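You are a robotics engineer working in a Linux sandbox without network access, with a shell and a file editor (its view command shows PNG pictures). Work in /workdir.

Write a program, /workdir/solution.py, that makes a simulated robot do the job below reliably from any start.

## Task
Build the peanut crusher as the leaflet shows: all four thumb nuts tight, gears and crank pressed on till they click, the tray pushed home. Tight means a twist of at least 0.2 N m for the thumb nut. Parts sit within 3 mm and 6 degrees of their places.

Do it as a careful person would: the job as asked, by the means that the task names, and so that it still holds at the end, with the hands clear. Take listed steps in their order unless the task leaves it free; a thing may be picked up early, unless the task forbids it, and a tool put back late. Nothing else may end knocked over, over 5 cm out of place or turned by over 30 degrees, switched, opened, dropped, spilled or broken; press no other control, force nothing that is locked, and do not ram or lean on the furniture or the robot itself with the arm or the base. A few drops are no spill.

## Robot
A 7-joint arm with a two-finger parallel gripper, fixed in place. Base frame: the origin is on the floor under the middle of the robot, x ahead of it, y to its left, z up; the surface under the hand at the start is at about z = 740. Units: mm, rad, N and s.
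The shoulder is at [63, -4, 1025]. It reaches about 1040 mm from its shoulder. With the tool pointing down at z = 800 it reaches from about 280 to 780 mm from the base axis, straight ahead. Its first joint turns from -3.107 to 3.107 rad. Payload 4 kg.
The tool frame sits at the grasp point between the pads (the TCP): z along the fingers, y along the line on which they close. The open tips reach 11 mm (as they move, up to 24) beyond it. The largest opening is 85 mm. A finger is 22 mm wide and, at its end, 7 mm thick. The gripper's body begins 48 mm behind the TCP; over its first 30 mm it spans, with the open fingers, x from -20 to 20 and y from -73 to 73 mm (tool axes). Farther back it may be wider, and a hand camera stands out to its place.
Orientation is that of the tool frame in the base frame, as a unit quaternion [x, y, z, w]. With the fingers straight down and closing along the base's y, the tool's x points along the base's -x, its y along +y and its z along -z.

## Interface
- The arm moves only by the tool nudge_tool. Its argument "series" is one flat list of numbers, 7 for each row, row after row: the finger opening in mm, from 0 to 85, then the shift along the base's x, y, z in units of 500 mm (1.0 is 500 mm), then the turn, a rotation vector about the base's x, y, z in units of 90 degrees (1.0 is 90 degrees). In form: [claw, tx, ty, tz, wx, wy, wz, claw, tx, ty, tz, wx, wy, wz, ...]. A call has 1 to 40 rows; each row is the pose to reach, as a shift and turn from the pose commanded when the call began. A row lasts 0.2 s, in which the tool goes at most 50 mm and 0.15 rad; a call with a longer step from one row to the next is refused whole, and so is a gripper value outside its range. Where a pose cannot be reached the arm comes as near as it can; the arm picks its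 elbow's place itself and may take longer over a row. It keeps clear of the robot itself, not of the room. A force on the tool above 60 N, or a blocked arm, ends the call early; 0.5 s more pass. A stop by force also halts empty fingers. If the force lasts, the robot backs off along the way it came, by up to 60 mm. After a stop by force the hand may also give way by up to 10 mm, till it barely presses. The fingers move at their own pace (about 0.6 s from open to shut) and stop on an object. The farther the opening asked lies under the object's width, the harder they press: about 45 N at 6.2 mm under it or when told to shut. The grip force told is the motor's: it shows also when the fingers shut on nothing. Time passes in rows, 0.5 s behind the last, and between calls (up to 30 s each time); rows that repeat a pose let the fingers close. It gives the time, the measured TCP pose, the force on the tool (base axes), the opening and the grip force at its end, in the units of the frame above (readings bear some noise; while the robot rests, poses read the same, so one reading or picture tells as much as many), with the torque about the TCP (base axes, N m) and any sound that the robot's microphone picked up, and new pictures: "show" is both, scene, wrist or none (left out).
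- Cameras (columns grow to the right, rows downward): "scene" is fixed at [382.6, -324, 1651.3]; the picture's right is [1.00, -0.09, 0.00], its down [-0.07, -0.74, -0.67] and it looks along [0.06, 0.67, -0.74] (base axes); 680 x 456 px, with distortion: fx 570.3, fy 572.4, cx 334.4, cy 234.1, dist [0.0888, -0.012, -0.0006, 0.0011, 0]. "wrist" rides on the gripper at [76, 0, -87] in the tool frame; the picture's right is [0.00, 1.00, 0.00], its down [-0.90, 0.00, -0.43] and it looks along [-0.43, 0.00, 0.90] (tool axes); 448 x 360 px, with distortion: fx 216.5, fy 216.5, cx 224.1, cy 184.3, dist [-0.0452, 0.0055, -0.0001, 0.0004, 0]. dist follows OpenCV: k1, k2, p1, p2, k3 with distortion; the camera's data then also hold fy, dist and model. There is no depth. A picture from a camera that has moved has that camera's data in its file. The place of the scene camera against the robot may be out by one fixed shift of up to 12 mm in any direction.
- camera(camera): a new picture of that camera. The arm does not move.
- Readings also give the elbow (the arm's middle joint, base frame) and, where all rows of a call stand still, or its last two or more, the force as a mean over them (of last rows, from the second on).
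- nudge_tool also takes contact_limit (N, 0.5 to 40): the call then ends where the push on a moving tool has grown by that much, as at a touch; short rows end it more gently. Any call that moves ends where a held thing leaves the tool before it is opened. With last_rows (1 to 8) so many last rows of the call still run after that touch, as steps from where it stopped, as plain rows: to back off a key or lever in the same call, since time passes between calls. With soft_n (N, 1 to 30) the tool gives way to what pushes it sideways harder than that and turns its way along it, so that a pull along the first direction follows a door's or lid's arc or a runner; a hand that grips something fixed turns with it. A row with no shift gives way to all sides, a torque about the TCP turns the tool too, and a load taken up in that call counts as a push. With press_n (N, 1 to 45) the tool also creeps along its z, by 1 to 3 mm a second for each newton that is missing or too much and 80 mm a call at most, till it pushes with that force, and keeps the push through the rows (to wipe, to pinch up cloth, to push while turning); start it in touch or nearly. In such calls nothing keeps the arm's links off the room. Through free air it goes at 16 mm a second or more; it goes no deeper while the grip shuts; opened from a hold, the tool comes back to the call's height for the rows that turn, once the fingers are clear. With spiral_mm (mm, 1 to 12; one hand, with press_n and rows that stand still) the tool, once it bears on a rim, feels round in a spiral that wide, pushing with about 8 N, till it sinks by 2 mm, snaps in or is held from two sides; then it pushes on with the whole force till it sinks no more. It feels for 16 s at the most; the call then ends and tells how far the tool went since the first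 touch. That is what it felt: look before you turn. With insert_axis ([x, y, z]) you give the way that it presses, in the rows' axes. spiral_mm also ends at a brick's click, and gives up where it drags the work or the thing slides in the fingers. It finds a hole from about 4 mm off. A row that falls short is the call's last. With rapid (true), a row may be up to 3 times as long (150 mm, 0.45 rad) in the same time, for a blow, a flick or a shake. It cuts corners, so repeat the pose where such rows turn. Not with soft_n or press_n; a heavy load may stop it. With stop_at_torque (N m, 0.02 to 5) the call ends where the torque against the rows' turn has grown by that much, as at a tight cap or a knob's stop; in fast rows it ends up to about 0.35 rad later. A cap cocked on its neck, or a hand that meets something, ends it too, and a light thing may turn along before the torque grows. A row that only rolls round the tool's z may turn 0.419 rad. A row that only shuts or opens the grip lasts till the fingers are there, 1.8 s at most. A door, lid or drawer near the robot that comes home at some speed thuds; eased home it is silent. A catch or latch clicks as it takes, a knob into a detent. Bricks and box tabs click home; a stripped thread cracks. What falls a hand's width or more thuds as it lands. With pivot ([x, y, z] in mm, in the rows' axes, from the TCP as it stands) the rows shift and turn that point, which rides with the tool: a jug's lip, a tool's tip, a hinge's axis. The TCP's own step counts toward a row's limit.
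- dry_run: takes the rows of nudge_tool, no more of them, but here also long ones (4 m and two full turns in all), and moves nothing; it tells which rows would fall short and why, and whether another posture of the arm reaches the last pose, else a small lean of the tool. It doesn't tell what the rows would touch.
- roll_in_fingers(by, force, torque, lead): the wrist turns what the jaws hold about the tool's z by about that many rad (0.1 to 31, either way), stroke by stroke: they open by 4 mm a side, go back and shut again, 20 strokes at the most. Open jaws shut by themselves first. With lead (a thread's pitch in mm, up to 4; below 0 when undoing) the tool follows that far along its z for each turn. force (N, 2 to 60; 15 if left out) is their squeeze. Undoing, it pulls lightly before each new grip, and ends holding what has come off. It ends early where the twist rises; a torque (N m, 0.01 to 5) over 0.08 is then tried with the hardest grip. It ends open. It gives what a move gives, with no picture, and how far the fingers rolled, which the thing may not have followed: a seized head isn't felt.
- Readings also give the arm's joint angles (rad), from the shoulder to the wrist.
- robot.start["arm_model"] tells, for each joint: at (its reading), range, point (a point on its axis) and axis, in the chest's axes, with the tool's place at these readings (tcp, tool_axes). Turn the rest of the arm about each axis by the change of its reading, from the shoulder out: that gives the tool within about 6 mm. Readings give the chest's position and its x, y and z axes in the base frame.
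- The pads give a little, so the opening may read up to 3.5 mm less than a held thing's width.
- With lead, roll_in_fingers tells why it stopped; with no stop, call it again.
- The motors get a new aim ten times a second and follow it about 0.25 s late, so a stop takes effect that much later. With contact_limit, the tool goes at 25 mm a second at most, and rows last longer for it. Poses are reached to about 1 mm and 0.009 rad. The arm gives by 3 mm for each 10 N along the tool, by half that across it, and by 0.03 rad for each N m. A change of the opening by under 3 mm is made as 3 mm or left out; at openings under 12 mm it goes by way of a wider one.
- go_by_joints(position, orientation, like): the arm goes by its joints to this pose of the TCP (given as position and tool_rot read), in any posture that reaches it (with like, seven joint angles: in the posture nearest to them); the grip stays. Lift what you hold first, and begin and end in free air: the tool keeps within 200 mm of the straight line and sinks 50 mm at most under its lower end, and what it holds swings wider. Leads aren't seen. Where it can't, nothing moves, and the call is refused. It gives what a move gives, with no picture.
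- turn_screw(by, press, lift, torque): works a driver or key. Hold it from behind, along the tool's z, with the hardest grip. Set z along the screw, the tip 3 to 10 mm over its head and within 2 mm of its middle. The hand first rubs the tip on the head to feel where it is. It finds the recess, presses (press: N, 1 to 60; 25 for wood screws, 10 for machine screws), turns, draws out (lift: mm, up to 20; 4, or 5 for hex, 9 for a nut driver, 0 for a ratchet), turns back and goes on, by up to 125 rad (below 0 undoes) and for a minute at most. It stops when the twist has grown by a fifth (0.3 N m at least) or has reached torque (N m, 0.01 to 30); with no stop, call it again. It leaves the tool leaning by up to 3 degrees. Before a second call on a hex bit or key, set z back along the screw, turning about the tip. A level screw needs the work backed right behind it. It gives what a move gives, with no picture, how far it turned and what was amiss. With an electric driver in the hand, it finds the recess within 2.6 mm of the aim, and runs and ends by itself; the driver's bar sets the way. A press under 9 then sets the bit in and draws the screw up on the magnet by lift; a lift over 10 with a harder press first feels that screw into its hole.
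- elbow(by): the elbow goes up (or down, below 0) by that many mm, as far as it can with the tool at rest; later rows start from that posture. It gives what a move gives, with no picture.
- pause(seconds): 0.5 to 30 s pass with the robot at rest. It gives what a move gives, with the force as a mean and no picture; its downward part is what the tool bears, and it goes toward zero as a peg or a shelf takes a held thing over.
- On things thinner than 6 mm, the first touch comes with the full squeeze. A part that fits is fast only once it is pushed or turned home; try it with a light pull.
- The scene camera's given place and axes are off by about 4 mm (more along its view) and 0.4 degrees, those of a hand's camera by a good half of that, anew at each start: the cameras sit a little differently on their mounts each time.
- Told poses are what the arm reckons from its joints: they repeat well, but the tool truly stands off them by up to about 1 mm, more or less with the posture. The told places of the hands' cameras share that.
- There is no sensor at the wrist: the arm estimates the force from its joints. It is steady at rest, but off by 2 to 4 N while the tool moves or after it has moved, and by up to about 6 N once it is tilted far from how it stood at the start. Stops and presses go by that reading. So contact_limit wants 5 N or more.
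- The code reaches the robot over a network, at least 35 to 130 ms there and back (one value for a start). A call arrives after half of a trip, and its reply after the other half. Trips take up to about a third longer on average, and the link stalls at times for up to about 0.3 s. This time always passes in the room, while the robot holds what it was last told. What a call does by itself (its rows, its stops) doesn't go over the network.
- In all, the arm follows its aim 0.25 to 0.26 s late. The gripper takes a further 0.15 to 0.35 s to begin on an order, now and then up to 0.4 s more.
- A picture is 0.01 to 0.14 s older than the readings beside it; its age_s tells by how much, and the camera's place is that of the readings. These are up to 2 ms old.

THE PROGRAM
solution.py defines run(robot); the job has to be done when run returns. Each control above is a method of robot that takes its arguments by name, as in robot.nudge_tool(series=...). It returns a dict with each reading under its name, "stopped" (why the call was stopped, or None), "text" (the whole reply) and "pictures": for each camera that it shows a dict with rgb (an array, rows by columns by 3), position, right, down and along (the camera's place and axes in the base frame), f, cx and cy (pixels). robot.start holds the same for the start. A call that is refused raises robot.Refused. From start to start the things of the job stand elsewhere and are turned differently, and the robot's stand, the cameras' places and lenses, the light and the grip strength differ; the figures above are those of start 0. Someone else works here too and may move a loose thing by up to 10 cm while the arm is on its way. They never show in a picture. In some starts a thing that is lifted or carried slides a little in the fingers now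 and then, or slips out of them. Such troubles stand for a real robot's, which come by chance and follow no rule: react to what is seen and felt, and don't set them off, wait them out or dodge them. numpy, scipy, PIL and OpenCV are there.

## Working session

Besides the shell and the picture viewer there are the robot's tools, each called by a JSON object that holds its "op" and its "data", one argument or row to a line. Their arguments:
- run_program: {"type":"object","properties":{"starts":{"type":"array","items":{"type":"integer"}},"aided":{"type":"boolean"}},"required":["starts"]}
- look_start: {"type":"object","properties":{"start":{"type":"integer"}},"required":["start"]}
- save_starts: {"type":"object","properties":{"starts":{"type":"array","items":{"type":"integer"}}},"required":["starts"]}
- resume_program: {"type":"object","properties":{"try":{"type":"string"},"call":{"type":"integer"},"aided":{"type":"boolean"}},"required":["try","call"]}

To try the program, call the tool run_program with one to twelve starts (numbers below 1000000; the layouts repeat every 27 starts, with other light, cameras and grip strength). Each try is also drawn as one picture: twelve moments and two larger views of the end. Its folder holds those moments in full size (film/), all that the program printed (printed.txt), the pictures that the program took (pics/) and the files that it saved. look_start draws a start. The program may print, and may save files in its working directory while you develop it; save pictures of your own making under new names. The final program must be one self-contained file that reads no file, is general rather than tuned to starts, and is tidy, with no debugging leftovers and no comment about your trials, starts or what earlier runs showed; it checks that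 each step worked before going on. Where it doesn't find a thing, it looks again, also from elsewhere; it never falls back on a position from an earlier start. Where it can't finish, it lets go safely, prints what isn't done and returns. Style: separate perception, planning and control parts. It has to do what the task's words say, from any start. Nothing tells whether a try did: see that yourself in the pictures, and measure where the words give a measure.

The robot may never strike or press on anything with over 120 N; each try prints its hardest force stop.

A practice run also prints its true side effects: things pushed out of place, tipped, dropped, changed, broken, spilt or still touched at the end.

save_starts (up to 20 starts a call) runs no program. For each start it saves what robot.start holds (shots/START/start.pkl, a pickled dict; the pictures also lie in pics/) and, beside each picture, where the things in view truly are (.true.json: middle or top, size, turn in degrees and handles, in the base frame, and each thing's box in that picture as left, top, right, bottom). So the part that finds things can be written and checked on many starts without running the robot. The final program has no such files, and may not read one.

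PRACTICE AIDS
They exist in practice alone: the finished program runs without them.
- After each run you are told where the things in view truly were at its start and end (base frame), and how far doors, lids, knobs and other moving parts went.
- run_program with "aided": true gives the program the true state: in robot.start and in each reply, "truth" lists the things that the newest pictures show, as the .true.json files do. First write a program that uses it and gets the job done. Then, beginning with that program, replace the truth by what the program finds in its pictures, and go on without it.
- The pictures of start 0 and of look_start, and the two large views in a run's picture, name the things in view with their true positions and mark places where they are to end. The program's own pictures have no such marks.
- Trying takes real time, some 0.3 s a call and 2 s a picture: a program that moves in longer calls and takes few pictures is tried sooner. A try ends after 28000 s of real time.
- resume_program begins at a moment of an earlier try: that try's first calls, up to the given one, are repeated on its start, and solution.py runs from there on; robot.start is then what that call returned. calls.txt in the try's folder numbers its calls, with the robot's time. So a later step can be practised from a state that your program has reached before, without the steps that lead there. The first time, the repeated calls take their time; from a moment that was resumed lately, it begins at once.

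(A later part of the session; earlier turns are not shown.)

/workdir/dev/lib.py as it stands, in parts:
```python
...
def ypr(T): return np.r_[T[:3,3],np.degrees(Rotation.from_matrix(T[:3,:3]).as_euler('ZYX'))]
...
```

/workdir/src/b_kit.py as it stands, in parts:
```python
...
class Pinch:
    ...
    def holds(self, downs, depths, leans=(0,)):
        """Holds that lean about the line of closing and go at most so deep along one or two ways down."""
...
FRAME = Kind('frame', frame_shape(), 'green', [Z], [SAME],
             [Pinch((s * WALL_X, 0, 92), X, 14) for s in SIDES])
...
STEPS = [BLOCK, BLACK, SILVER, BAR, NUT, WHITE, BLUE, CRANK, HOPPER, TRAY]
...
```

```bash
cd /workdir && cat src/f_arm.py; sed -n 1,250p src/g_build.py
```

```text
# ======================================================================================
# Control
# ======================================================================================

SQUEEZE = 7.0        # how far under a part's width the fingers are sent
NUT_TORQUE = 0.3
THREAD_PITCH = 1.1
THREAD_TURN = 38.0   # how far a nut turns from the stud's end to the bar
TRIES = 10


class Setback(Exception):
    """Something went wrong that another try may mend."""


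class Impasse(Exception):
    """The job can't go on."""


class Arm:
    """The robot's controls, in terms of poses of the tool."""

    def __init__(self, robot):
        self.robot, self.lens, self.opening, self.clicks = robot, Lens(), 85.0, 0
        self.note(robot.start)
        self.mount = inv(self.tool) @ camera_pose(robot.start['pictures']['wrist'])

    def note(self, reply, aim=None):
        """Takes the readings; self.aim is the pose that the robot counts the next rows from."""
        self.tool = rigid(Rotation.from_quat(reply['tool_rot']).as_matrix(), reply['position'])
        self.joints, self.width = np.array(reply['joint angles']), reply['gripper_width']
        self.stopped = reply.get('stopped') or ''
        self.listen(reply)
        arrived = aim is not None and not self.stopped and near(self.tool, aim, 1.5, 0.02)
        self.aim = blend(aim, self.tool, 0.2) if arrived else self.tool

    def listen(self, reply):
        self.clicks += any(sound in str(reply.get('heard')) for sound in ('snap', 'click'))

    def look(self):
        reply = self.robot.camera(camera='wrist')
        self.listen(reply)
        return View(reply['pictures']['wrist'], self.tool, self.width, self.lens)

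    def rows(self, poses, **options):
        series = [float(value) for pose in poses for value in
                  (self.opening, *(pose - self.aim)[:3, 3] / 500, *turn_between(self.aim, pose) / (np.pi / 2))]
        self.note(self.robot.nudge_tool(series=series, **options), poses[-1])

    def move(self, *corners, step=30.0, **options):
        """Moves through the poses at an even pace, until it is there or is stopped."""
        corners = [self.aim, *corners]
        lengths = [max(norm((b - a)[:3, 3]) / step, norm(turn_between(a, b)) / 0.12, 1e-6)
                   for a, b in zip(corners, corners[1:])]
        marks = np.cumsum([0] + lengths)
        places = np.interp(np.linspace(0, marks[-1], int(marks[-1]) + 2)[1:], marks, range(len(marks)))
        poses = [blend(corners[int(at)], corners[int(np.ceil(at))], at % 1) for at in places]
        for part in np.array_split(poses, 1 + len(poses) // 24):
            self.rows([*part, part[-1]], **options)
            if self.stopped or not near(self.tool, part[-1], 15, 0.1):
                break

    def haul(self, pose):
        """Moves against a load, which keeps the tool off its aim."""
        self.move(pose, step=12)
        if not self.stopped and near(self.tool, pose, 15, 0.1):
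            self.aim = pose

    def swing(self, pose, joints):
        """Goes to the pose by the joints; tells whether the robot would."""
        try:
            self.note(self.robot.go_by_joints(position=pose[:3, 3].tolist(), like=joints.tolist(),
                                              orientation=Rotation.from_matrix(pose[:3, :3]).as_quat().tolist()), pose)
        except self.robot.Refused:
            return False
        return True

    def grip(self, opening):
        self.opening = float(np.clip(opening, 0, 85))
        self.rows([self.aim] * 4)

    def feel_in(self, way, force):
        """Feels for a hole in a spiral and pushes in."""
        self.rows([self.aim] * 3, press_n=force, spiral_mm=4, insert_axis=unit(way).tolist())

    def screw(self, angle):
        """Turns a nut by up to an angle; tells how far, and whether it came tight."""
        reply = self.robot.roll_in_fingers(by=angle, lead=float(np.sign(angle)) * THREAD_PITCH, torque=NUT_TORQUE)
        self.note(reply)
        self.opening = self.width
        return abs(reply['fingers rolled']), 'torque' in self.stopped


class Builder:
    """Carries out the leaflet's steps, and keeps the bench up to date with what it sees and does."""

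    def __init__(self, robot):
        self.arm = Arm(robot)
        scene = camera_pose(robot.start['pictures']['scene'])
        self.bench = Bench(scene[:3, 3] + scene[:3, 2] * (TABLE - scene[2, 3]) / scene[2, 2])
        self.held = None       # the part in the hand, in the tool's axes
        self.source = None     # the stance in which it was picked up
        self.last_seen = {}    # for each kind, where a part of it went missing
        self.done = []

    @property
    def planner(self):
        return Planner(self.bench.things, self.bench.fence, self.arm.joints)

    # ---- Moving about

    def check_load(self):
        if self.held and (self.arm.width < 0.5 * self.source.hold.width or 'left the tool' in self.arm.stopped):
            self.last_seen[self.held.kind], self.held = self.arm.tool[:3, 3], None
            raise Setback('a part slipped out of the fingers')

    def go(self, *poses, **options):
        self.arm.move(*poses, **options)
        self.check_load()
        if not near(self.arm.tool, poses[-1], 8, 0.06):
            raise Setback('the arm did not get through')

    def travel(self, goal, joints, opening=None):
        """Goes to a pose and posture over everything in between."""
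        arm, load = self.arm, [self.held] if self.held else []
        if opening and not load and abs(opening - arm.opening) > 2:
            arm.grip(opening)
        if near(arm.tool, goal, 25, 0.3) and abs(joints - arm.joints).max() < 0.6:
            return self.go(goal)
        by_rows = load and is_gentle(arm.joints, joints)
        floor = TABLE + 205 * (FRAME in self.last_seen)
        poses, steps, lifts = route(self.bench, arm.tool, arm.joints, goal, joints, arm.opening, load,
                                    18 if by_rows else 40, floor)
        if lifts[0] > 3:
            self.go(poses[0])
        if by_rows:
            self.go(*poses[1:])
        else:
            stops = hops(steps, lifts)
            for at, to in zip(stops, stops[1:]):
                if not arm.swing(poses[to], steps[to]):
                    self.go(*poses[at + 1:to + 1])
                self.check_load()
                if arm.stopped:
                    raise Setback('the arm was stopped on its way')
        if not near(arm.tool, goal, 3, 0.02):
            self.go(goal)

    def back_off(self, distance=HOVER):
        self.arm.move(within_reach(self.arm.tool @ shift(-distance * Z)), step=20)

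    # ---- Looking

    def look_from(self, pose):
        joints = easiest_posture([pose], self.arm.joints, 0.05)[0]
        self.travel(pose, nearest_posture(pose, self.arm.joints) if joints is None else joints[0], 85)
        return self.arm.look()

    def look_at(self, point, distance, sides):
        """Views of a point, each with the camera's heading turned by one of the sides."""
        views = []
        for side in sides:
            stance = self.planner.viewpoint(point, distance, self.arm.mount, heading(point - SHOULDER) + side)
            if stance:
                self.travel(stance.tool, stance.start_joints, 85)
                views.append(self.arm.look())
        return views

    def look_round(self, offsets=(32, 14, -4, -22, -40, -56), reach=450):
        azimuths = heading(self.bench.centre - SHOULDER) + np.array(offsets) * DEG
        if heading(self.arm.tool[:3, 3] - SHOULDER) < azimuths.mean():
            azimuths = azimuths[::-1]
        return [self.look_from(survey_pose(azimuth, reach, self.arm.mount)) for azimuth in azimuths]

    def look_again(self):
        """Further views of the whole table, from other places each time."""
        for reach, offsets in ((560, (23, 5, -13, -31, -48)), (360, (36, 18, 0, -18, -36, -54)),
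                               (520, (30, 15, 0, -15, -30, -45, -58))):
            yield self.look_round(offsets, reach)

    def survey(self):
        """Finds the frame, calibrates the camera on it, and finds all parts."""
        bench, views, more = self.bench, self.look_round(), self.look_again()

        def look_more(what):
            found = next(more, None)
            if not found:
                raise Impasse(f"can't find {what}")
            views.extend(found)

        learn_grey(views, bench.centre)
        bench.things = []
        while not (frames := find_parts(views, bench, FRAME, 1)):
            look_more('the frame')
        bench.frame, bench.things = frames[0], frames
        bench.things = frames + find_leaflet(views, bench)
        over = shift((*bench.frame.centre[:2], TABLE + 180)) @ turn(Z * heading(bench.frame.centre - SHOULDER))
        if not learn_mount([self.look_from(over @ turn(Z * side) @ turn(X * np.pi))
                            for side in (2.3, 0.8, -0.8, -2.3)], bench.frame):
            self.arm.lens.mount = SAME
            raise Setback('the views of the frame do not agree')
        bench.things = [bench.frame]
        while not take_stock(views, bench):
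            look_more('all parts')
        bench.mark_out()

    def search(self, kind):
        """Looks for a part that has gone missing: first near where it was, then everywhere."""
        bench, spot = self.bench, np.array([*self.last_seen[kind][:2], TABLE])
        self.arm.move(within_reach(shift(max(TABLE + 170 - self.arm.tool[2, 3], 0) * Z) @ self.arm.tool))
        rounds = chain(map(lambda sides: self.look_at(spot, 330, sides), ((1.5, -1.5), (0, 2.7))),
                       self.look_again())
        views, checked = [], []
        for more in rounds:
            views += more
            for part in find_parts(views, bench, kind, 3, spot):
                if sum(norm(part.centre - other) < 20 for other in checked) < 2:
                    checked.append(part.centre)
                    close = self.look_at(part.centre, 130 + 1.5 * kind.shape.radius, (1.2, -1.2))
                    close = close if len(close) > 1 else close + views
                    quality, part.pose = locate_fallen(close, bench, kind, part.centre)
                    if quality > SURE and has_bore(close, part):
                        return self.regain(part, close)
        raise Impasse(f"can't find a {kind.name}")

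    def regain(self, part, views):
        """Puts a part that was missing back on the bench; it may have moved what lies next to it."""
        bench = self.bench
        bench.things.append(part)
        del self.last_seen[part.kind]
        for thing in bench.others(part):
            if thing.loose and norm(thing.centre - part.centre) < thing.shape.radius + part.shape.radius + 15:
                pose = sight(views[:2], thing, bench.others(thing))
                thing.pose = thing.pose if pose is None else pose

    def lose(self, thing, why):
        self.bench.things.remove(thing)
        self.last_seen[thing.kind] = thing.centre
        raise Setback(f'the {thing.kind.name} {why}')

    def follow_frame(self, view):
        """Brings the frame's pose up to date from a view."""
        screens = [Thing(self.held.shape, view.hand.pose @ self.held.pose)] if self.held else []
        pose = track_frame(view, self.bench, screens)
        if pose is None:
            self.last_seen[FRAME] = self.bench.frame.centre
            raise Setback('the frame is not where it was')
        self.bench.place_frame(pose)

    def search_frame(self):
        bench, views = self.bench, []
        self.back_off()
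        for more in chain([self.look_at(bench.frame.centre, 330, (1.5, -1.5))], self.look_again()):
            views += more
            quality, pose = locate(views, bench.crusher, bench.frame.centre, 120, [])
            if quality > LIKELY:
                bench.place_frame(pose)
                del self.last_seen[FRAME]
                return
        raise Impasse("can't find the frame")

    # ---- Handling parts

    def approach(self, thing, plan):
        """Hovers over a thing, sees where it lies, and returns the move as planned from there."""
        move = plan()
        for _ in range(4):
            if not move or move.blockers:
                raise Setback(f'the {thing.kind.name} is out of reach')
            self.travel(move.pick.hover, move.pick.hover_joints, move.pick.opening)
            pose = sight([self.arm.look()], thing, self.bench.others(thing))
            if pose is None:
                self.lose(thing, 'is not where it was')
            thing.pose, before = pose, thing.centre
            move = plan()
            if move and not move.blockers and norm(thing.centre - before) < 12 \
                    and near(self.arm.tool, move.pick.hover, 20, 0.3):
                return move
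        raise Setback(f"can't settle on a way to take the {thing.kind.name}")

    def close_on(self, thing, stance):
        """Brings the open fingers round a thing and shuts them; tells whether they have it."""
        arm, width = self.arm, stance.hold.width
        if abs(stance.opening - arm.opening) > 2:
            arm.grip(stance.opening)
        arm.move(stance.hover, stance.tool @ shift(-30 * Z))
        arm.move(stance.tool, step=8, contact_limit=10)
        if near(arm.tool, stance.tool, 2.5, 0.03):
            arm.grip(width - SQUEEZE)
            if -2.5 < arm.width - width < 2:
                return True
            arm.grip(stance.opening)
        self.back_off()
        return False

    def take(self, thing, plan):
        """Picks a part up; returns the move that it was picked up for."""
        arm, move = self.arm, self.approach(thing, plan)
        if not self.close_on(thing, move.pick):
            self.lose(thing, 'was missed')
        grip = inv(move.pick.hold.tool)
        aside = (inv(arm.tool) @ move.pick.tool)[:3, 3] * (1, 0, 1)
        self.held, self.source = Thing(thing.shape, shift(aside) @ grip, thing.kind), move.pick
        self.bench.things.remove(thing)
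        self.go(move.pick.start, step=15)
        return move

    def follow_grip(self, view):
        """Brings the part's pose in the hand up to date from a view; tells whether the view shows it."""
        pose = track_grip(view, self.held.shape, self.held.pose)
        if pose is not None:
            self.held.pose = pose
        return pose is not None

    def release(self, stance, seat=None):
        """Lets go of the part and draws the hand back."""
        part = Thing(self.held.shape, self.arm.tool @ self.held.pose, self.held.kind)
        if seat is not None:
            part.seat = nearest_seat(part, self.bench.frame.pose, seat)
        self.held = None
        self.arm.grip(stance.opening)
        self.bench.things.append(part)
        self.back_off()
        return part

    def put_down(self, stance):
        """Lays the part on the table where the stance would put it."""
        pose = stance.tool @ inv(stance.hold.tool)
        self.travel(stance.start, stance.start_joints)
        self.follow_grip(self.arm.look())
        goal = pose @ inv(self.held.pose)
        self.arm.move(shift(-DOWN) @ goal, shift(-4 * Z) @ goal, step=5, contact_limit=6)
        self.check_load()
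        part = self.release(stance)
        part.pose = resting(part.shape, pose, part.centre, apply(pose, part.shape.corners)[:, 2].min())

    def set_aside(self, thing, keep_out=np.zeros((0, 3)), waiting=()):
        """Moves a part to a free place where it is easy to take, or first what is in its way."""
        bench = self.bench

        def plan():
            return plan_shift(bench, self.planner, thing, np.vstack([keep_out, lanes(bench.frame.pose)]))
```

```bash
cd /workdir && sed -n 250,480p src/g_build.py; cat dev/suffix.py; cat dev/x_drop.py; cat build.py
```

```text
        move = plan()
        if not move or move.blockers & set(waiting):
            self.nudge(thing)
        elif move.blockers:
            self.set_aside(first_of(move.blockers), np.vstack([keep_out, round_about(thing)]), (*waiting, thing))
        else:
            self.put_down(self.take(thing, plan).place)

    def nudge(self, thing):
        """Pushes a part that the fingers can't get round toward open ground."""
        arm, stance = self.arm, plan_nudge(self.bench, self.planner, thing)
        if not stance:
            raise Impasse(f"can't get hold of a {thing.kind.name}")
        self.travel(stance.hover, stance.hover_joints, SHUT)
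        arm.move(stance.tool, step=8, contact_limit=6)
        before = arm.tool
        arm.move(shift((stance.start - stance.tool)[:3, 3] + 0.5 * Z) @ before, step=6, contact_limit=10)
        thing.pose = shift((arm.tool - before)[:3, 3]) @ thing.pose
        self.back_off()
        self.lose(thing, 'had to be pushed clear')

    # ---- The leaflet's steps

    def arrange(self):
        """Slides the frame to where the hand can get at all its sides."""
        arm, bench, slack = self.arm, self.bench, 0.14
        for _ in range(12):
            move = plan_arrangement(bench, arm.joints, slack)
            if not move:
                raise Impasse('there is no room to work on the frame')
            if not move.pick:
                return
            goal = move.place.tool @ inv(move.place.hold.tool)
            if move.blockers:
                self.set_aside(first_of(move.blockers), np.vstack([swept(bench.frame.pose, goal), lanes(goal)]))
                continue
            self.drag(move, goal)
            slack = 0.1
        raise Setback('the frame is not in place')

    def drag(self, move, goal):
        """Slides the frame by a wall. The wall twists the pads apart, so the hand leads by what their width tells."""
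        arm, frame, hold = self.arm, self.bench.frame, move.pick.hold
        self.travel(move.pick.hover, move.pick.hover_joints, move.pick.opening)
        self.follow_frame(arm.look())
        tool = level(frame.pose) @ hold.tool
        if not self.close_on(frame, replace(move.pick, tool=tool, hover=tool @ shift(-HOVER * Z))):
            self.last_seen[FRAME] = frame.centre
            raise Setback('the frame was missed')
        lag = 0
        for pose in frame_path(level(frame.pose), goal)[1:] + [goal] * 2:
            tool = shift(6 * Z) @ pose @ hold.tool
            arm.haul(turn(Z * lag, tool[:3, 3]) @ tool)
            lag = np.sign(turn_between(arm.tool, arm.aim)[2]) * np.clip((arm.width - hold.width) / 25, 0, 0.45)
        arm.haul(shift(-5 * Z) @ arm.aim)
        arm.grip(move.place.opening + 6)
        self.bench.place_frame(level(turn(-Z * lag, arm.tool[:3, 3]) @ arm.tool @ inv(hold.tool)))
        self.back_off()
        self.follow_frame(arm.look())

    def fit(self, kind, seat):
        """Brings a part to its seat, unless one is there, checks it and presses it on if it needs that."""
        if not self.bench.at_seat(kind, seat):
            stance, clicks = self.fetch(kind, seat), self.arm.clicks
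            self.insert(stance, seat)
            self.bench.at_seat(kind, seat).clicked = self.arm.clicks > clicks
        part = self.bench.at_seat(kind, seat)
        self.confirm(part)
        if kind in PRESSED and not part.clicked:
            self.press(part)

    def fetch(self, kind, seat):
        """Picks up a part for a seat, after clearing the way; returns the stance at the seat."""
        bench = self.bench

        def plan(thing):
            return self.planner.fitting(thing, level(bench.frame.pose), seat)

        for _ in range(8):
            loose = [thing for thing in bench.of_kind(kind) if thing.loose]
            move = min(filter(None, map(plan, loose)), key=lambda move: move.cost, default=None)
            if move and not move.blockers:
                return self.take(move.thing, lambda: plan(move.thing)).place
            if move:
                self.set_aside(first_of(move.blockers), round_about(move.thing))
            elif self.planner.place(kind, level(bench.frame.pose), seat, kind.holds):
                self.set_aside(first_of(loose))
            else:
                self.arrange()
        raise Setback(f"can't get at a {kind.name}")

    def aim(self, stance, spot):
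        """Looks at frame and part; returns the stance that puts the part, as it is held, at a spot in the frame."""
        view, kind, frame = self.arm.look(), self.held.kind, self.bench.frame
        if not self.follow_grip(view):
            raise Setback(f'the {kind.name} does not show in the fingers')
        self.follow_frame(view)
        hold = Hold(inv(self.held.pose), stance.hold.width)
        if near(self.held.pose, inv(stance.hold.tool), 3.5, 0.09):
            return replace(stance, tool=frame.pose @ spot @ hold.tool)
        stance = self.planner.stance([(frame.pose @ spot, hold, 0)], frame.pose[:3, :3] @ kind.way_in, kind.shape, 0.3)
        if kind is NUT or not stance or stance.blockers:
            raise Setback(f'the {kind.name} has slid in the fingers')
        return stance

    def insert(self, stance, seat):
        arm, frame, kind = self.arm, self.bench.frame, self.held.kind
        spot = inv(level(frame.pose)) @ stance.tool @ inv(stance.hold.tool)
        self.travel(stance.start, stance.start_joints)
        stance = self.aim(stance, spot)
        goal = stance.tool
        way = unit(frame.pose[:3, :3] @ kind.way_in)

        def short():
            self.check_load()
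            return (goal - arm.tool)[:3, 3] @ way

        for aside in np.outer((0, 3, -3, 6, -6) if kind is TRAY else (0,), frame.pose[:3, 0]):
            arm.move(shift(aside - (kind.depth + 4) * way) @ goal, step=15)
            arm.move(shift(aside / 2 + 3 * way) @ goal, step=4, contact_limit=6 if kind is NUT else 8)
            if short() < kind.depth - 15:
                break
        if kind is NUT and short() < kind.depth + 4:
            return self.tighten(stance, seat)
        leeway = min(0.4 * kind.depth, 4.5)
        if short() > leeway:
            arm.feel_in(way, 11)
        if short() > leeway:
            self.go(shift(-(kind.depth + 12 - short()) * way) @ arm.tool, step=10)
            raise Setback(f'the {kind.name} does not go in')
        self.release(stance, seat)

    def confirm(self, part):
        """Checks that a part shows at its seat, from where the hand is or else from above."""
        for side in (None, 1.2, -1.2):
            for view in [self.arm.look()] if side is None else self.look_at(part.centre, 200, [side]):
                if view.shows(part.centre[None])[0]:
                    self.follow_frame(view)
                    seat = seat_in_view(view, part, self.bench.frame.pose, self.bench.others(part))
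                    if seat is not None:
                        part.seat, part.pose = seat, self.bench.frame.pose @ seat
                        return
        self.lose(part, 'is not at its seat')

    def tighten(self, stance, seat):
        """Turns the nut down its stud; one that binds too early is backed off and started again."""
        turned = 0
        for _ in range(10):
            angle, tight = self.arm.screw(31)
            turned += angle
            if tight and turned < 0.75 * THREAD_TURN:
                self.arm.screw(-min(turned + 0.1, 6.0))
                turned, tight = max(turned - 6, 0), False
            if tight or turned > 2 * THREAD_TURN or angle == 0:
                break
        nut = self.release(stance, seat)
        if not tight:
            self.lose(nut, 'did not take on its stud')

    def press(self, part):
        """Pushes a gear or the crank on with the fingertips, more briskly each time, till it clicks."""
        arm, frame = self.arm, self.bench.frame
        for stroke in (14, 20, 27, 35, 45):
            stance = self.planner.push(part, level(frame.pose))
            if not stance:
                raise Impasse(f"can't press the {part.kind.name} on")
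            spot = inv(level(frame.pose)) @ stance.tool
            self.travel(stance.hover, stance.hover_joints, stance.opening)
            self.follow_frame(arm.look())
            inward, clicks = -frame.pose[:3, 0], arm.clicks
            arm.move(shift(-8 * inward) @ frame.pose @ spot)
            arm.move(shift(10 * inward) @ frame.pose @ spot, step=4, contact_limit=6)
            touch = arm.tool
            back = shift(-14 * inward) @ touch
            arm.move(back)
            arm.rows([shift(stroke * inward) @ touch, back, back], rapid=stroke > 30)
            self.back_off(HOVER - 14)
            self.follow_frame(arm.look())
            part.clicked = arm.clicks > clicks
            if part.clicked:
                break

    def persist(self, step, *arguments):
        """Tries a step till it works, each time after putting things in order."""
        for _ in range(TRIES):
            try:
                if self.held:
                    self.put_down(self.source)
                for kind in list(self.last_seen):
                    self.search_frame() if kind is FRAME else self.search(kind)
                return step(*arguments)
            except Setback as setback:
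                print(f'Trying again: {setback}.')
        raise Impasse('a step failed again and again')

    def build(self):
        self.persist(self.survey)
        self.persist(self.arrange)
        for kind in STEPS:
            for seat in kind.seats:
                self.persist(self.fit, kind, seat)
            if kind not in PRESSED or self.bench.of_kind(kind)[0].clicked:
                self.done.append(kind)

    def retire(self):
        """Puts down what the hand holds and takes it clear of the work."""
        try:
            if self.held:
                self.put_down(self.source)
        except Setback:
            self.arm.grip(self.arm.width + 15)
        self.arm.move(within_reach(shift(max(TABLE + 280 - self.arm.tool[2, 3], 0) * Z) @ self.arm.tool))


def run(robot):
    builder = Builder(robot)
    try:
        builder.build()
    except (Impasse, robot.Refused) as reason:
        print(f'Stopped: {reason}.')
    builder.retire()
    left = ', '.join(kind.name for kind in STEPS if kind not in builder.done)
    print(f'Not done: {left}.' if left else 'The peanut crusher is built.')


# ---- dev
import warnings; warnings.simplefilter("ignore", UserWarning)
import pickle as _pk, time as _tm, traceback as _tb, sys as _sys
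_log = None
def _L(*a):
    print(*a, file=_log or _sys.stdout, flush=True)
def _r(x, n=1): return np.round(np.asarray(x, float), n).tolist()
def _ypr(T): return _r(np.r_[T[:3, 3], np.degrees(Rotation.from_matrix(T[:3, :3]).as_euler('ZYX'))])
def _d(x):
    if isinstance(x, Thing): return f'{x.kind.name if x.kind else "fixed"}@{_ypr(x.pose)}'
    if isinstance(x, Kind): return x.name
    if isinstance(x, Stance): return f'St({_ypr(x.tool)} q{_r(x.start_joints)} o{x.opening:.0f} c{x.cost:.1f} b{[_d(b) for b in x.blockers or ()]})'
    if isinstance(x, Move): return f'Move({_d(x.thing)} {_d(x.pick)} {_d(x.place)})'
    if isinstance(x, np.ndarray) and x.shape == (4, 4): return str(_ypr(x))
    if isinstance(x, np.ndarray): return str(_r(x, 2)) if x.size < 9 else f'arr{x.shape}'
    if isinstance(x, (float, np.floating)): return f'{x:.2f}'
    if isinstance(x, (list, tuple)): return '[' + ', '.join(map(_d, x[:5])) + ']'
    if isinstance(x, View): return f'v{getattr(x, "n", "")}'
    if x is None or isinstance(x, (bool, int, str, np.bool_)): return str(x)
    return '.'
_S = dict(depth=0, calls=0, views=0, builder=None, truth=None)
def _wrap(owner, name, args=True, post=None):
    f = owner[name] if isinstance(owner, dict) else getattr(owner, name)
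    def g(*a, **k):
        ind = ' ' * _S['depth']; t = _tm.process_time()
        if args: _L(f'{ind}> {name}', *[s for s in map(_d, a) if s != '.'])
        _S['depth'] += 1
        try: r = f(*a, **k)
        except (Setback, Impasse) as e: _L(f'{ind}! {name} {type(e).__name__} {e}'); raise
        finally: _S['depth'] -= 1
        if r is not None or not args: _L(f'{ind}< {name}', _d(r), f'({_tm.process_time() - t:.1f}s)', post(r, *a) if post else '')
        return r
    if isinstance(owner, dict): owner[name] = g
    else: setattr(owner, name, g)
def _true(kind, c):
    T = [t for t in _S['truth'] or () if t['name'] == (kind.name if kind is not FRAME else 'crusher frame')]
    if not T: return ''
    t = min(T, key=lambda t: norm(np.array(t['centre']) - c)); return f"TRUE {t['centre']} yaw {t.get('yaw')} err {_r(c - t['centre'])}"
for _n in 'survey nudge search search_frame take put_down set_aside arrange drag fit insert confirm tighten press close_on retire'.split(): _wrap(Builder, _n)
_wrap(Builder, 'aim', False); _wrap(Builder, 'approach', False)
_G = globals()
_wrap(_G, 'sight', False, lambda r, v, t, s: '' if r is None else f'q {match(v, t.shape, r, s):.2f} moved {_r(apply(r, t.shape.centre) - t.centre)} ' + _true(t.kind, apply(r, t.shape.centre)))
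_wrap(_G, 'track_frame', False, lambda r, v, b, s: '' if r is None else f'q {edge_match([v], b.crusher, r, s)[0]:.2f} ' + _true(FRAME, apply(r, FRAME.shape.centre)))
_wrap(_G, 'track_grip', False, lambda r, v, s, g: '' if r is None else f'q {edge_match([v], s, v.hand.pose @ r, ())[0]:.2f} slid {_r((r - g)[:3, 3], 2)} {_r(turn_between(g, r) / DEG)}')
def _seated(r, v, p, F, s):
    if r is None: return ''
    pose = fit([v], p.shape, F @ r, s, (1.5, 1.5, 1.5, 0.03, 0.03, 0.03))
    return f'q {edge_match([v], p.shape, pose, s)[0]:.2f} off {_r((inv(F) @ pose - r)[:3, 3])} {_r(turn_between(r, inv(F) @ pose) / DEG)} ' + _true(p.kind, apply(F @ r, p.shape.centre))
_wrap(_G, 'seat_in_view', False, _seated)
for _n in 'plan_arrangement plan_nudge locate_fallen plan_shift find_parts take_stock find_leaflet'.split(): _wrap(_G, _n, False)
_wrap(_G, 'learn_mount', False, lambda r, v, f: f'{_ypr(v[0].lens.mount)} {_d(f)} q {match(v, f.shape, f.pose, ()):.2f}')
def _enc(t): return (t.kind.name if t.kind else 'leaflet' if t.shape is LEAFLET else 'rest', t.pose, t.seat)
_look0 = Arm.look
def _look(self):
    v = _look0(self); v.n = _S['views']; _S['views'] += 1; b = _S['builder']
    _pk.dump(dict(picture=_S['picture'], tool=self.tool, width=self.width, joints=self.joints, mount=self.lens.mount, grey=self.lens.grey, truth=_S['truth'], centre=b.bench.centre,
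                  things=[_enc(t) for t in b.bench.things], held=b.held and _enc(b.held), call=_S['calls']), open(f'v{v.n:03d}.pkl', 'wb'))
    _L(' ' * _S['depth'] + f'view {v.n}'); return v
Arm.look = _look
class _Spy:
    def __init__(s, r): s.r = r; s.start = r.start; s.Refused = r.Refused
    def __getattr__(s, name):
        def call(**k):
            ind = ' ' * _S['depth']
            try: x = getattr(s.r, name)(**k)
            except s.Refused as e: _L(f'{ind}REFUSED {name} {e}'); raise
            _S['calls'] += 1
            if name == 'camera':
                _S['truth'] = x.get('truth'); _S['picture'] = x['pictures'][k['camera']]
                if x.get('heard'): _L(f'{ind}camera HEARD {x["heard"]}')
                return x
            o = {a: b for a, b in k.items() if a not in ('series', 'position', 'orientation', 'like', 'insert_axis')}
            if name == 'nudge_tool':
                R = np.reshape(k['series'], (-1, 7)); goal = _S['builder'].arm.aim[:3, 3] + R[-1, 1:4] * 500; w = f'{len(R)}r o{R[0, 0]:.0f} d{_r(R[-1, 1:4] * 500)} err{_r(x["position"] - goal)}'
            elif name == 'go_by_joints': w = f'JOINTS err{_r(np.subtract(x["position"], k["position"]))} dq{abs(np.subtract(x["joint angles"], k["like"])).max():.2f}'
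            else: w = name + str(x.get('fingers rolled', ''))
            _L(f'{ind}#{_S["calls"]} t{x["time"]:.0f} {w} {o or ""} p{x["position"]} F{x["force"]} w{x["gripper_width"]} q{_r(x["joint angles"])}', *([f'HEARD {x["heard"]}'] if x.get('heard') else []),
               *([f'STOP {x["stopped"][:75]}'] if x.get('stopped') else []), *(['SHORT'] if 'out of reach' in x['text'] else []))
            return x
        return call
_init0 = Builder.__init__
def _init(self, robot): _init0(self, robot); _S['builder'] = self
Builder.__init__ = _init
_run0 = run
def run(robot):
    global _log
    _log = open('log.txt', 'w')
    _pk.dump(robot.start, open('start.pkl', 'wb'))
    try: _run0(_Spy(robot))
    except Exception: _L(_tb.format_exc()); print(_tb.format_exc()[-600:])
    _L('END cpu', _tm.process_time())
_rng = np.random.default_rng(int(_tm.time()) % 100000)
def _tr(kind):
    return [{k: v for k, v in t.items() if k not in ('box', 'name', 'handles')} for t in _S['truth'] or () if t['name'] == kind.name]
def _drop(self, thing):
    arm, bench, kind = self.arm, self.bench, thing.kind
    plan = lambda: plan_shift(bench, self.planner, thing, lanes(bench.frame.pose))
    move = plan()
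    if not move or move.blockers: return False
    self.take(thing, plan)
    a = arm.tool[:3, 3]; f = _rng.uniform(0.15, 0.6); d = (bench.frame.centre - a) * (1, 1, 0)
    p = a + f * d
    if norm((p - bench.frame.centre)[:2]) < 150 and kind is not BLOCK: p = bench.frame.centre - unit(d) * 170
    p[2] = a[2] + _rng.uniform(10, 70)
    for _ in range(30):
        lean = _rng.choice([-1, 1]) * _rng.uniform(35, 70) * DEG * (_rng.random() < 0.65)
        goal = shift(p - a) @ turn(arm.tool[:3, 1] * lean, a) @ arm.tool
        J = easiest_posture([goal], arm.joints, 0.1)[0]
        if J is not None and above_table(goal, 60) and not touched(goal, 60, bench.things, 15): break
        p[2] += 3
    else: self.put_down(self.source); return False
    self.travel(goal, J[0])
    arm.opening = min(arm.width + 25, 85)
    arm.rows([shift(unit(d) * 25 * k * (kind is not HOPPER) + 3 * k * Z) @ goal for k in (0, 0.3, 1, 2, 2, 2)])
    _L('DROPPED', kind.name, _r(p), 'lean', round(lean / DEG))
    self.last_seen[kind], self.held = arm.tool[:3, 3], None
    return True
def _right(self, kind, old):
    for _ in range(6):
        new = [t for t in self.bench.of_kind(kind) if t not in old]
        if not new or not tippings(new[0]): break
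        self.set_aside(new[0])
    v = self.look_at(new[0].centre, 200, (1.2, -1.2))
    q, pose = locate(v, kind.shape, new[0].centre, 16, self.bench.others(new[0]), kind.ups, self.bench.floors(new[0].centre))
    _L('RESULT', kind.name, f'q {q:.2f} up', _r(pose[2, :3]), 'believed', _r(new[0].pose[2, :3]), _r(new[0].centre), _r(apply(pose, kind.shape.centre)), min(_tr(kind), key=lambda t: norm(np.array(t['centre']) - new[0].centre), default=None))
def _build(self):
    self.persist(self.survey)
    order = [BLOCK, NUT, BAR, BLOCK, NUT, WHITE, CRANK, BLUE, BLOCK, NUT, BAR, TRAY, BLACK, SILVER, HOPPER]
    for kind in order:
        things = self.bench.of_kind(kind)
        if not things: continue
        thing = things[0]; old = things[1:]
        try:
            if self.persist(lambda: _drop(self, ([t for t in self.bench.of_kind(kind) if t not in old])[0])):
                self.persist(_right, self, kind, old)
        except Impasse as e:
            _L('FAILED', kind.name, e, _tr(kind)); self.last_seen.clear()
Builder.build = _build
"""python3 build.py [final | extra.py ...]"""
import glob,sys
src=''.join(open(f).read() for f in sorted(glob.glob('/workdir/src/[a-z]_*.py')))
if sys.argv[1:]!=['final']:
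    src+=open('/workdir/dev/suffix.py').read()+''.join('\n'+open(f).read() for f in sys.argv[1:])
compile(src,'solution.py','exec'); open('/workdir/solution.py','w').write(src); print(len(src.splitlines()),'lines')
```

```bash
cd /workdir && python3 build.py && cd dev && cat lib.py | head -90; cat m1.py ts.py tp.py lf.py
```

```text
2200 lines
import os,glob,pickle,sys,time
os.environ['OMP_NUM_THREADS']=os.environ['OPENBLAS_NUM_THREADS']='1'
for _f in sorted(glob.glob('/workdir/src/[a-z]_*.py')): exec(compile(open(_f).read(),_f,'exec'))
np.set_printoptions(suppress=True,linewidth=200,precision=2)
from PIL import Image
def tool_of(d): return rigid(Rotation.from_quat(d[2]).as_matrix(),d[1])
def loadview(f,w=85,lens=None):
    d=pickle.load(open(f,'rb')); v=View(d[0],tool_of(d),w,lens or Lens()); v.truth=d[3]; return v
def overlay(v,things,screens=(),zoom=2,crop=None,gamma=.75,size=None):
    im=(255*(v.rgb/255)**gamma).astype(np.uint8); P=[v.edges_of(t.shape,t.pose,[s for s in screens if s is not t])[1] for t in things]; o=np.zeros(2)
    if size:
        A=np.vstack(P) if sum(map(len,P)) else np.array([[0,0],v.size]); lo,hi=A.min(0)-6,A.max(0)+6; zoom=size/max(hi-lo); o=(lo+hi)/2-size/2/zoom; sz=(size,size)
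    else: sz=tuple(int(x*zoom) for x in v.size)
    im=cv2.warpAffine(im,np.array([[zoom,0,-zoom*o[0]],[0,zoom,-zoom*o[1]]]),sz,flags=cv2.INTER_CUBIC)
    for p in P:
        for q in p: cv2.circle(im,tuple(int(x) for x in (q-o)*zoom*16),12,(255,0,255),-1,cv2.LINE_AA,4)
    return im
def sheet(ims,cols,out='/tmp/v.png'):
    h=max(i.shape[0] for i in ims); w=max(i.shape[1] for i in ims); M=np.zeros((h*((len(ims)+cols-1)//cols),w*cols,3),np.uint8)
    for k,i in enumerate(ims): M[h*(k//cols):h*(k//cols)+i.shape[0],w*(k%cols):w*(k%cols)+i.shape[1]]=i
    Image.fromarray(M).save(out)
def label(im,t): cv2.putText(im,str(t),(3,12),0,.45,(255,255,0),1,cv2.LINE_AA); return im
KINDS={k.name:k for k in STEPS}; KINDS['crusher frame']=FRAME
def ypr(T): return np.r_[T[:3,3],np.degrees(Rotation.from_matrix(T[:3,:3]).as_euler('ZYX'))]
def load_bench(d):
    if not isinstance(d,dict): d=pickle.load(open(f'/workdir/benches/{d}.pkl','rb'))
    K={k.name:k for k in STEPS+[FRAME]}; b=Bench(d['centre'])
    b.things=[Thing(K[n].shape,p,K[n],s) if n in K else Thing(LEAFLET if n=='leaflet' else ROLLER_REST,p) for n,p,s in d['things']]
    if b.things: b.frame=b.things[0]
    if len(b.things)>2: b.mark_out()
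    return b
def draw(b,extra=(),sc=.42):
    im=np.full((int(1250*sc),int(1150*sc),3),255,np.uint8); px=lambda P:(np.column_stack([P[:,0]+50,850-P[:,1]])*sc).astype(np.int32)
    G=np.array([(x,y,0) for x in range(-50,1100,10) for y in range(-400,850,10)],float)
    for o,c in((b.fence,235),(b.top,215)):
        for p in px(G[within(o,G)]): cv2.circle(im,tuple(map(int,p)),3,(c,c,c),-1)
    C={'green':(0,160,0),'yellow':(220,200,0),'red':(200,0,0),'brass':(170,140,0),'black':(0,0,0),'blue':(0,0,220),'orange':(250,130,0),'wood':(150,100,50),'white':(255,255,255),'':(120,120,120)}
    for t in b.things:
        for so in t.shape.solids: cv2.fillConvexPoly(im,cv2.convexHull(px(apply(t.pose,so.corners))),C[so.colour])
    for t in extra:
        for so in t.shape.solids: cv2.polylines(im,[cv2.convexHull(px(apply(t.pose,so.corners)))],True,(255,0,255))
    cv2.circle(im,tuple(map(int,px(SHOULDER[None])[0])),6,(0,0,0),-1)
    for r in(400,600,800): cv2.circle(im,tuple(map(int,px(SHOULDER[None])[0])),int(r*sc),(150,150,255),1)
    return im
def why_not(planner,frame):
    crusher=[Thing(FRAME.shape,frame,FRAME)]+[Thing(k.shape,frame@s,k,s) for k in STEPS for s in k.seats]; out=[]
    for k,t in enumerate(crusher[1:],1):
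        P=Planner(planner.things+crusher[:k],planner.fence,planner.joints,planner.slack)
        if not P.place(t.kind,frame,t.seat,t.kind.holds): out.append(t.kind.name.split()[-2 if t.kind in ROLLERS+(WHITE,BLUE) else -1])
        elif t.kind in PRESSED and not P.push(t,frame): out.append('push')
    return out
Q0=np.array([0,.6,0,1.4,0,1.1,0])
def lv(run,start,n):
    d=pickle.load(open(f'/workdir/runs/{run:03d}_start{start}/v{n:03d}.pkl','rb')); lens=Lens(); lens.mount,lens.grey=d['mount'],d['grey']
    v=View(d['picture'],d['tool'],d['width'],lens); v.d=d; v.truth=d['truth']; v.bench=load_bench(d); K={k.name:k for k in STEPS}
    v.held=d['held'] and Thing(K[d['held'][0]].shape,d['tool']@d['held'][1],K[d['held'][0]]); v.tag=f'{start}/{n}'; return v
def show(specs,cols=3,zoom=1.0,marks=True):
    ims=[]
    for sp in specs:
        v=lv(*sp); T=v.bench.things+([v.held] if v.held else []); ims.append(label(overlay(v,T if marks else [],T,zoom),v.tag))
    sheet(ims,cols)
def crop(v,p,mm=45,size=260,things=(),gamma=.6):
    c=v.project(np.array([p],float))[0]; zoom=size/(2*mm/v.scale(np.array(p,float))); o=c-size/2/zoom
    im=cv2.warpAffine((255*(v.rgb/255)**gamma).astype(np.uint8),np.array([[zoom,0,-zoom*o[0]],[0,zoom,-zoom*o[1]]]),(size,size),flags=cv2.INTER_CUBIC)
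    for t in things:
        for q in v.edges_of(t.shape,t.pose,[])[1]: cv2.circle(im,tuple(int(x) for x in (q-o)*zoom*16),10,(255,0,255),-1,cv2.LINE_AA,4)
    return label(im,v.tag)
def views_in(run,start,a,b):
    import re
    return [int(m.group(1)) for l in open(f'/workdir/runs/{run:03d}_start{start}/log.txt').read().split('\n')[a:b] if (m:=re.search(r'view (\d+)',l))]
def closest(run,start,a,b,p,n=2):
    V=[lv(run,start,k) for k in views_in(run,start,a,b)]
    return best_views(V,np.array(p,float),[],n)
import os,pickle,sys; os.environ['OMP_NUM_THREADS']=os.environ['OPENBLAS_NUM_THREADS']='1'
s=int(sys.argv[1]); os.makedirs(f'/tmp/mock/{s}',exist_ok=True); os.chdir(f'/tmp/mock/{s}')
exec(''.join(open(f).read() for f in sorted(__import__('glob').glob('/workdir/src/[a-z]_*.py'))))
sight=lambda v,t,s:t.pose
track_frame=lambda v,b,s:b.frame.pose
track_grip=lambda v,s,g:g
seat_in_view=lambda v,p,f,s:p.seat
def _survey(self):
    d=pickle.load(open(f'/workdir/benches/{s}.pkl','rb')); K={k.name:k for k in STEPS+[FRAME]}; b=self.bench
    b.things=[Thing(K[n].shape,p,K[n]) if n in K else Thing(LEAFLET if n=='leaflet' else ROLLER_REST,p) for n,p,_ in d['things']]; b.frame=b.things[0]; b.mark_out()
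Builder.survey=_survey; Builder.confirm=lambda s,p:None
exec(open('/workdir/dev/suffix.py').read().replace("_wrap(_G, 'sight'","0 and _wrap(_G, 'sight'").replace("_wrap(_G, 'track","0 and _wrap(_G, 'track").replace("_wrap(_G, 'seat_in","0 and _wrap(_G, 'seat_in").replace('Arm.look = _look','')); exec(open('/workdir/dev/mockbot.py').read())
m=Mock(pickle.load(open(f'/workdir/shots/{s}/start.pkl','rb'))); cur={}; hits=[]
_c=Builder.close_on
def close_on(self,t,st): cur['w']=st.hold.width; cur['t']=t; return _c(self,t,st)
Builder.close_on=close_on
_rel=Builder.release
def release(self,*a): cur['w']=0; return _rel(self,*a)
Builder.release=release
_dr=Builder.drag
def drag(self,*a): cur['drag']=1; _dr(self,*a); cur['drag']=cur['w']=0
Builder.drag=drag
_pr=Builder.press
def press(self,p): cur['press']=p; _pr(self,p); cur['press']=None
Builder.press=press
m.hold=lambda:cur.get('w')
def watch(T,why):
    b=_S['builder']; things=[t for t in b.bench.things if not (t is cur.get('t') and cur.get('w')) and t is not cur.get('press') and not(cur.get('drag') and t.kind is FRAME)]
    H=touched(T,m.w,things,0) if why!='touch' else set()
    H={h for h in H if min(sh.distance(apply(inv(T),h.skin)).min() for sh in (hand_shape(round(m.w)),WRIST))<0}
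    if b.held and why!='touch':
        P=apply(T,b.held.skin); H|={t for t in things if norm(t.centre-P[0])<400 and t.shape.distance(apply(inv(t.pose),P)).min()<-1}
        if P[:,2].min()<TABLE-1.5: _L('   TABLE HIT')
    for h in H: hits.append((why,h.kind.name if h.kind else 'fixed')); _L('   HIT',why,_d(h),_ypr(T))
    if not within(b.bench.fence,apply(T,WRIST.corners)).all(): hits.append((why,'fence'))
m.watch=watch
run(m)
import collections; L=open('log.txt').read()
print(s,'t',round(m.t),'calls',_S['calls'],'cpu',round(_tm.process_time()),'aside',L.count('> set_aside'),'drag',L.count('> drag'),'refused',L.count('REFUSED'),'short',L.count('SHORT'),dict(collections.Counter(hits)))
"""ts.py RUN START... : take_stock offline on the first six views"""
exec(open('/workdir/dev/lib.py').read())
run=int(sys.argv[1])
for s in map(int,sys.argv[2:]):
    V=[lv(run,s,n) for n in range(6)]; last=lv(run,s,10)
    for v in V: v.lens=last.lens
    b=last.bench; b.things=[b.frame]; ok=take_stock(V,b)
    T=[t for v in V for t in v.truth]; bad=[]
    for t in b.things:
        if t.kind in STEPS:
            C=[x for x in T if x['name']==t.kind.name]
            if not C: continue
            x=min(C,key=lambda x:norm(t.centre-x['centre'])); e=norm((t.centre-x['centre'])[:2])
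            dy=abs(np.degrees(wrap(heading(t.pose[:,0])-np.radians(x.get('yaw',0)+90))))
            if e>(12 if t.kind in (TRAY,CRANK) else 5) or (t.kind in ROLLERS and dy>10): bad.append((t.kind.name,round(e),round(dy)))
    print(s,ok,len(b.things),bad,[k.name for k in STEPS if len(b.of_kind(k))<len(k.seats)])
"""tipping plans for each kind and attitude at random free places"""
exec(open('lib.py').read())
rng=np.random.default_rng(int(sys.argv[1]))
for kind in STEPS:
  for iu,up in enumerate(kind.ups):
    if iu<kind.good_ups: continue
    res=[]
    for rep in range(3):
        b=load_bench(int(rng.choice([4,5,6,7,8,9,16,17,20,21]))); t=b.of_kind(kind)[0]
        pl=free_places(b,t,align(up,Z),np.zeros((0,3))); t.pose=turn(Z*rng.uniform(-.2,.2),pl[0][1][:3,3]*0)@SAME; t.pose=pl[rng.integers(len(pl))][1]
        s=''; t0=time.time()
        for k in range(6):
            if not tippings(t): break
            m=plan_shift(b,Planner(b.things,b.fence,Q0),t,lanes(b.frame.pose))
            if not m: s+='NONE'; break
            if m.blockers: s+='B'; b.things=b.others(*m.blockers); continue
            s+='%d>%d '%(np.degrees(np.arccos(-m.pick.tool[2,2])),np.degrees(np.arccos(-m.place.tool[2,2])))
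            t.pose=m.place.tool@inv(m.place.hold.tool)
        res.append(s+'(%.0fs)'%(time.time()-t0))
    print(kind.name,up.round(1),res,flush=True)
exec(open('lib.py').read())
cases=[(134,105,126,NUT,(468,319,753)),(134,704,759,WHITE,(356,99,754)),(135,61,79,BLOCK,(470,368,764)),(135,101,196,NUT,(343,502,760)),(135,895,933,NUT,(402,602,747)),(135,615,670,WHITE,(667,336,750)),(135,747,802,BLUE,None),(135,1326,1398,HOPPER,(607,327,794)),(134,782,836,CRANK,None),(136,342,377,NUT,None)]
ims=[]
for s,a,b,kind,p in cases[int(sys.argv[1])::2]:
    V=[lv(29,s,k) for k in views_in(29,s,a,b)]; bench=V[0].bench; t0=time.time()
    spot=V[0].d['tool'][:3,3]; spot=np.array(p,float) if p else V[0].eye+V[0].pose[:3,2]*330
    F=find_parts(V[:2],bench,kind,3,spot); t1=time.time()
    print(s,kind.name,p,[f.centre.round() for f in F],'%.0fs'%(t1-t0))
    if not F: continue
    C=best_views(V,F[0].centre,bench.things,2)
    q,pose=locate_fallen(C,bench,kind,F[0].centre); t=Thing(kind.shape,pose,kind); t2=time.time()
    bench.things.append(t); bench.mark_out(); P=Planner(bench.things,bench.fence,Q0); m=plan_shift(bench,P,t,lanes(bench.frame.pose)); t3=time.time(); n=plan_nudge(bench,P,t)
    print('   ',round(q,2),t.centre,'up',pose[2,:3],'%.0fs'%(t2-t1),'shift',m and [b.kind.name for b in m.blockers],'%.0fs'%(t3-t2),'nudge',n and ((n.start-n.tool)[:3,3].round(),round(n.cost,1),len(n.blockers)),'%.0fs'%(time.time()-t3),flush=True)
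    ims+=[crop(v,t.centre,kind.shape.radius*1.6,240,[t]) for v in C]
sheet(ims,6,f'/tmp/v{sys.argv[1]}.png')
```

```bash
cd /workdir/dev && python3 - <<'EOF'
exec(open('lib.py').read())
for k in STEPS+[FRAME]:
    print(k.name,len(k.holds),[len(list(p.holds(-Z,p.depth))) for p in k.pinches][:8])
    for h in k.holds: print('    ',ypr(h.tool),h.width)
EOF
(for l in 1 3 5 7; do python3 m1.py $l; done) & (for l in 2 4 6 8; do python3 m1.py $l; done); wait
```

```text
bearing block 6 [2, 2, 0]
     [  0.     0.    28.28  90.     0.   180.  ] 21
     [  0.     0.    28.28 -90.     0.   180.  ] 21
     [  0.    -2.74  30.3   90.   -15.   180.  ] 21
     [  0.    -2.74  30.3  -90.    15.   180.  ] 21
     [  0.     2.74  30.3   90.    15.   180.  ] 21
     [  0.     2.74  30.3  -90.   -15.   180.  ] 21
short black roller 4 [2, 2, 2, 2, 2, 0, 0, 0]
     [  2.     0.    16.23 180.     0.   180.  ] 35
     [  2.     0.    16.23   0.     0.   180.  ] 35
     [  2.     0.    18.73 180.     0.   180.  ] 35
     [  2.     0.    18.73   0.     0.   180.  ] 35
long silver roller 4 [2, 2, 2, 2, 2, 0, 0, 0]
     [  2.     0.    16.23 180.     0.   180.  ] 35
     [  2.     0.    16.23   0.     0.   180.  ] 35
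     [  2.     0.    18.73 180.     0.   180.  ] 35
     [  2.     0.    18.73   0.     0.   180.  ] 35
clamp bar 2 [2, 2, 2, 0, 0, 2, 2, 2]
     [  0.     0.    30.25  90.     0.   180.  ] 16
     [  0.     0.    30.25 -90.     0.   180.  ] 16
thumb nut 1 [2, 2, 2, 2, 2, 2, 2, 2]
     [  0.     0.    28.11  90.     0.   180.  ] 24.4
small white gear 1 [2, 2, 2, 2, 2, 2, 2, 2]
     [  0.     0.    19.85  90.     0.   180.  ] 28.3
large blue gear 1 [2, 2, 2, 2, 2, 2, 2, 2]
     [  0.    0.   18.3  90.    0.  180. ] 42.5
crank 4 [2, 2, 2]
     [ 19.     0.   -18.32   0.     0.     0.  ] 20
     [ 19.     0.   -18.32 180.     0.     0.  ] 20
     [ 19.     0.    18.32 180.     0.   180.  ] 20
     [ 19.     0.    18.32   0.     0.   180.  ] 20
hopper 6 [2, 2, 2, 2, 2, 2, 2, 2]
     [  0.    47.1   89.37 180.     0.   180.  ] 3.2
     [  0.    47.1   89.37   0.     0.   180.  ] 3.2
     [  2.76  47.1   91.38 180.   -15.   180.  ] 3.2
     [  2.76  47.1   91.38   0.    15.   180.  ] 3.2
     [ -2.76  47.1   91.38 180.    15.   180.  ] 3.2
     [ -2.76  47.1   91.38   0.   -15.   180.  ] 3.2
catch tray 6 [2, 0, 2, 2, 2, 2, 2, 2]
     [  0.   -80.01  44.85  90.   -25.   180.  ] 11.5
     [  0.   -80.01  44.85 -90.    25.   180.  ] 11.5
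     [  0.   -81.5   44.38  90.   -35.   180.  ] 11.5
     [  0.   -81.5   44.38 -90.    35.   180.  ] 11.5
     [  0.   -82.62  43.1   90.   -45.   180.  ] 11.5
     [  0.   -82.62  43.1  -90.    45.   180.  ] 11.5
frame 0 [2, 2]
The peanut crusher is built.
1 t 1171 calls 393 cpu 36 aside 4 drag 1 refused 0 short 0 {('rows', 'short black roller'): 4}
The peanut crusher is built.
2 t 1135 calls 365 cpu 63 aside 2 drag 1 refused 0 short 0 {('rows', 'short black roller'): 4}
The peanut crusher is built.
3 t 1202 calls 413 cpu 34 aside 5 drag 1 refused 0 short 0 {('rows', 'short black roller'): 4, ('joints', 'fence'): 41, ('rows', 'crank'): 2}
The peanut crusher is built.
4 t 1120 calls 353 cpu 52 aside 1 drag 1 refused 0 short 0 {('rows', 'short black roller'): 4}
The peanut crusher is built.
5 t 1096 calls 334 cpu 49 aside 0 drag 1 refused 0 short 0 {('rows', 'short black roller'): 4, ('rows', 'clamp bar'): 8}
The peanut crusher is built.
6 t 1112 calls 335 cpu 11 aside 2 drag 0 refused 0 short 0 {('rows', 'fence'): 4, ('joints', 'fence'): 10, ('rows', 'short black roller'): 4}
The peanut crusher is built.
8 t 1151 calls 376 cpu 51 aside 3 drag 1 refused 0 short 0 {('rows', 'short black roller'): 4}
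The peanut crusher is built.
7 t 1146 calls 378 cpu 59 aside 2 drag 1 refused 0 short 0 {('rows', 'short black roller'): 4}/workdir/src/b_kit.py:144: RuntimeWarning: divide by zero encountered in divide
  beyond = ((room - aside * downs @ across) / (downs @ z)).min()
```

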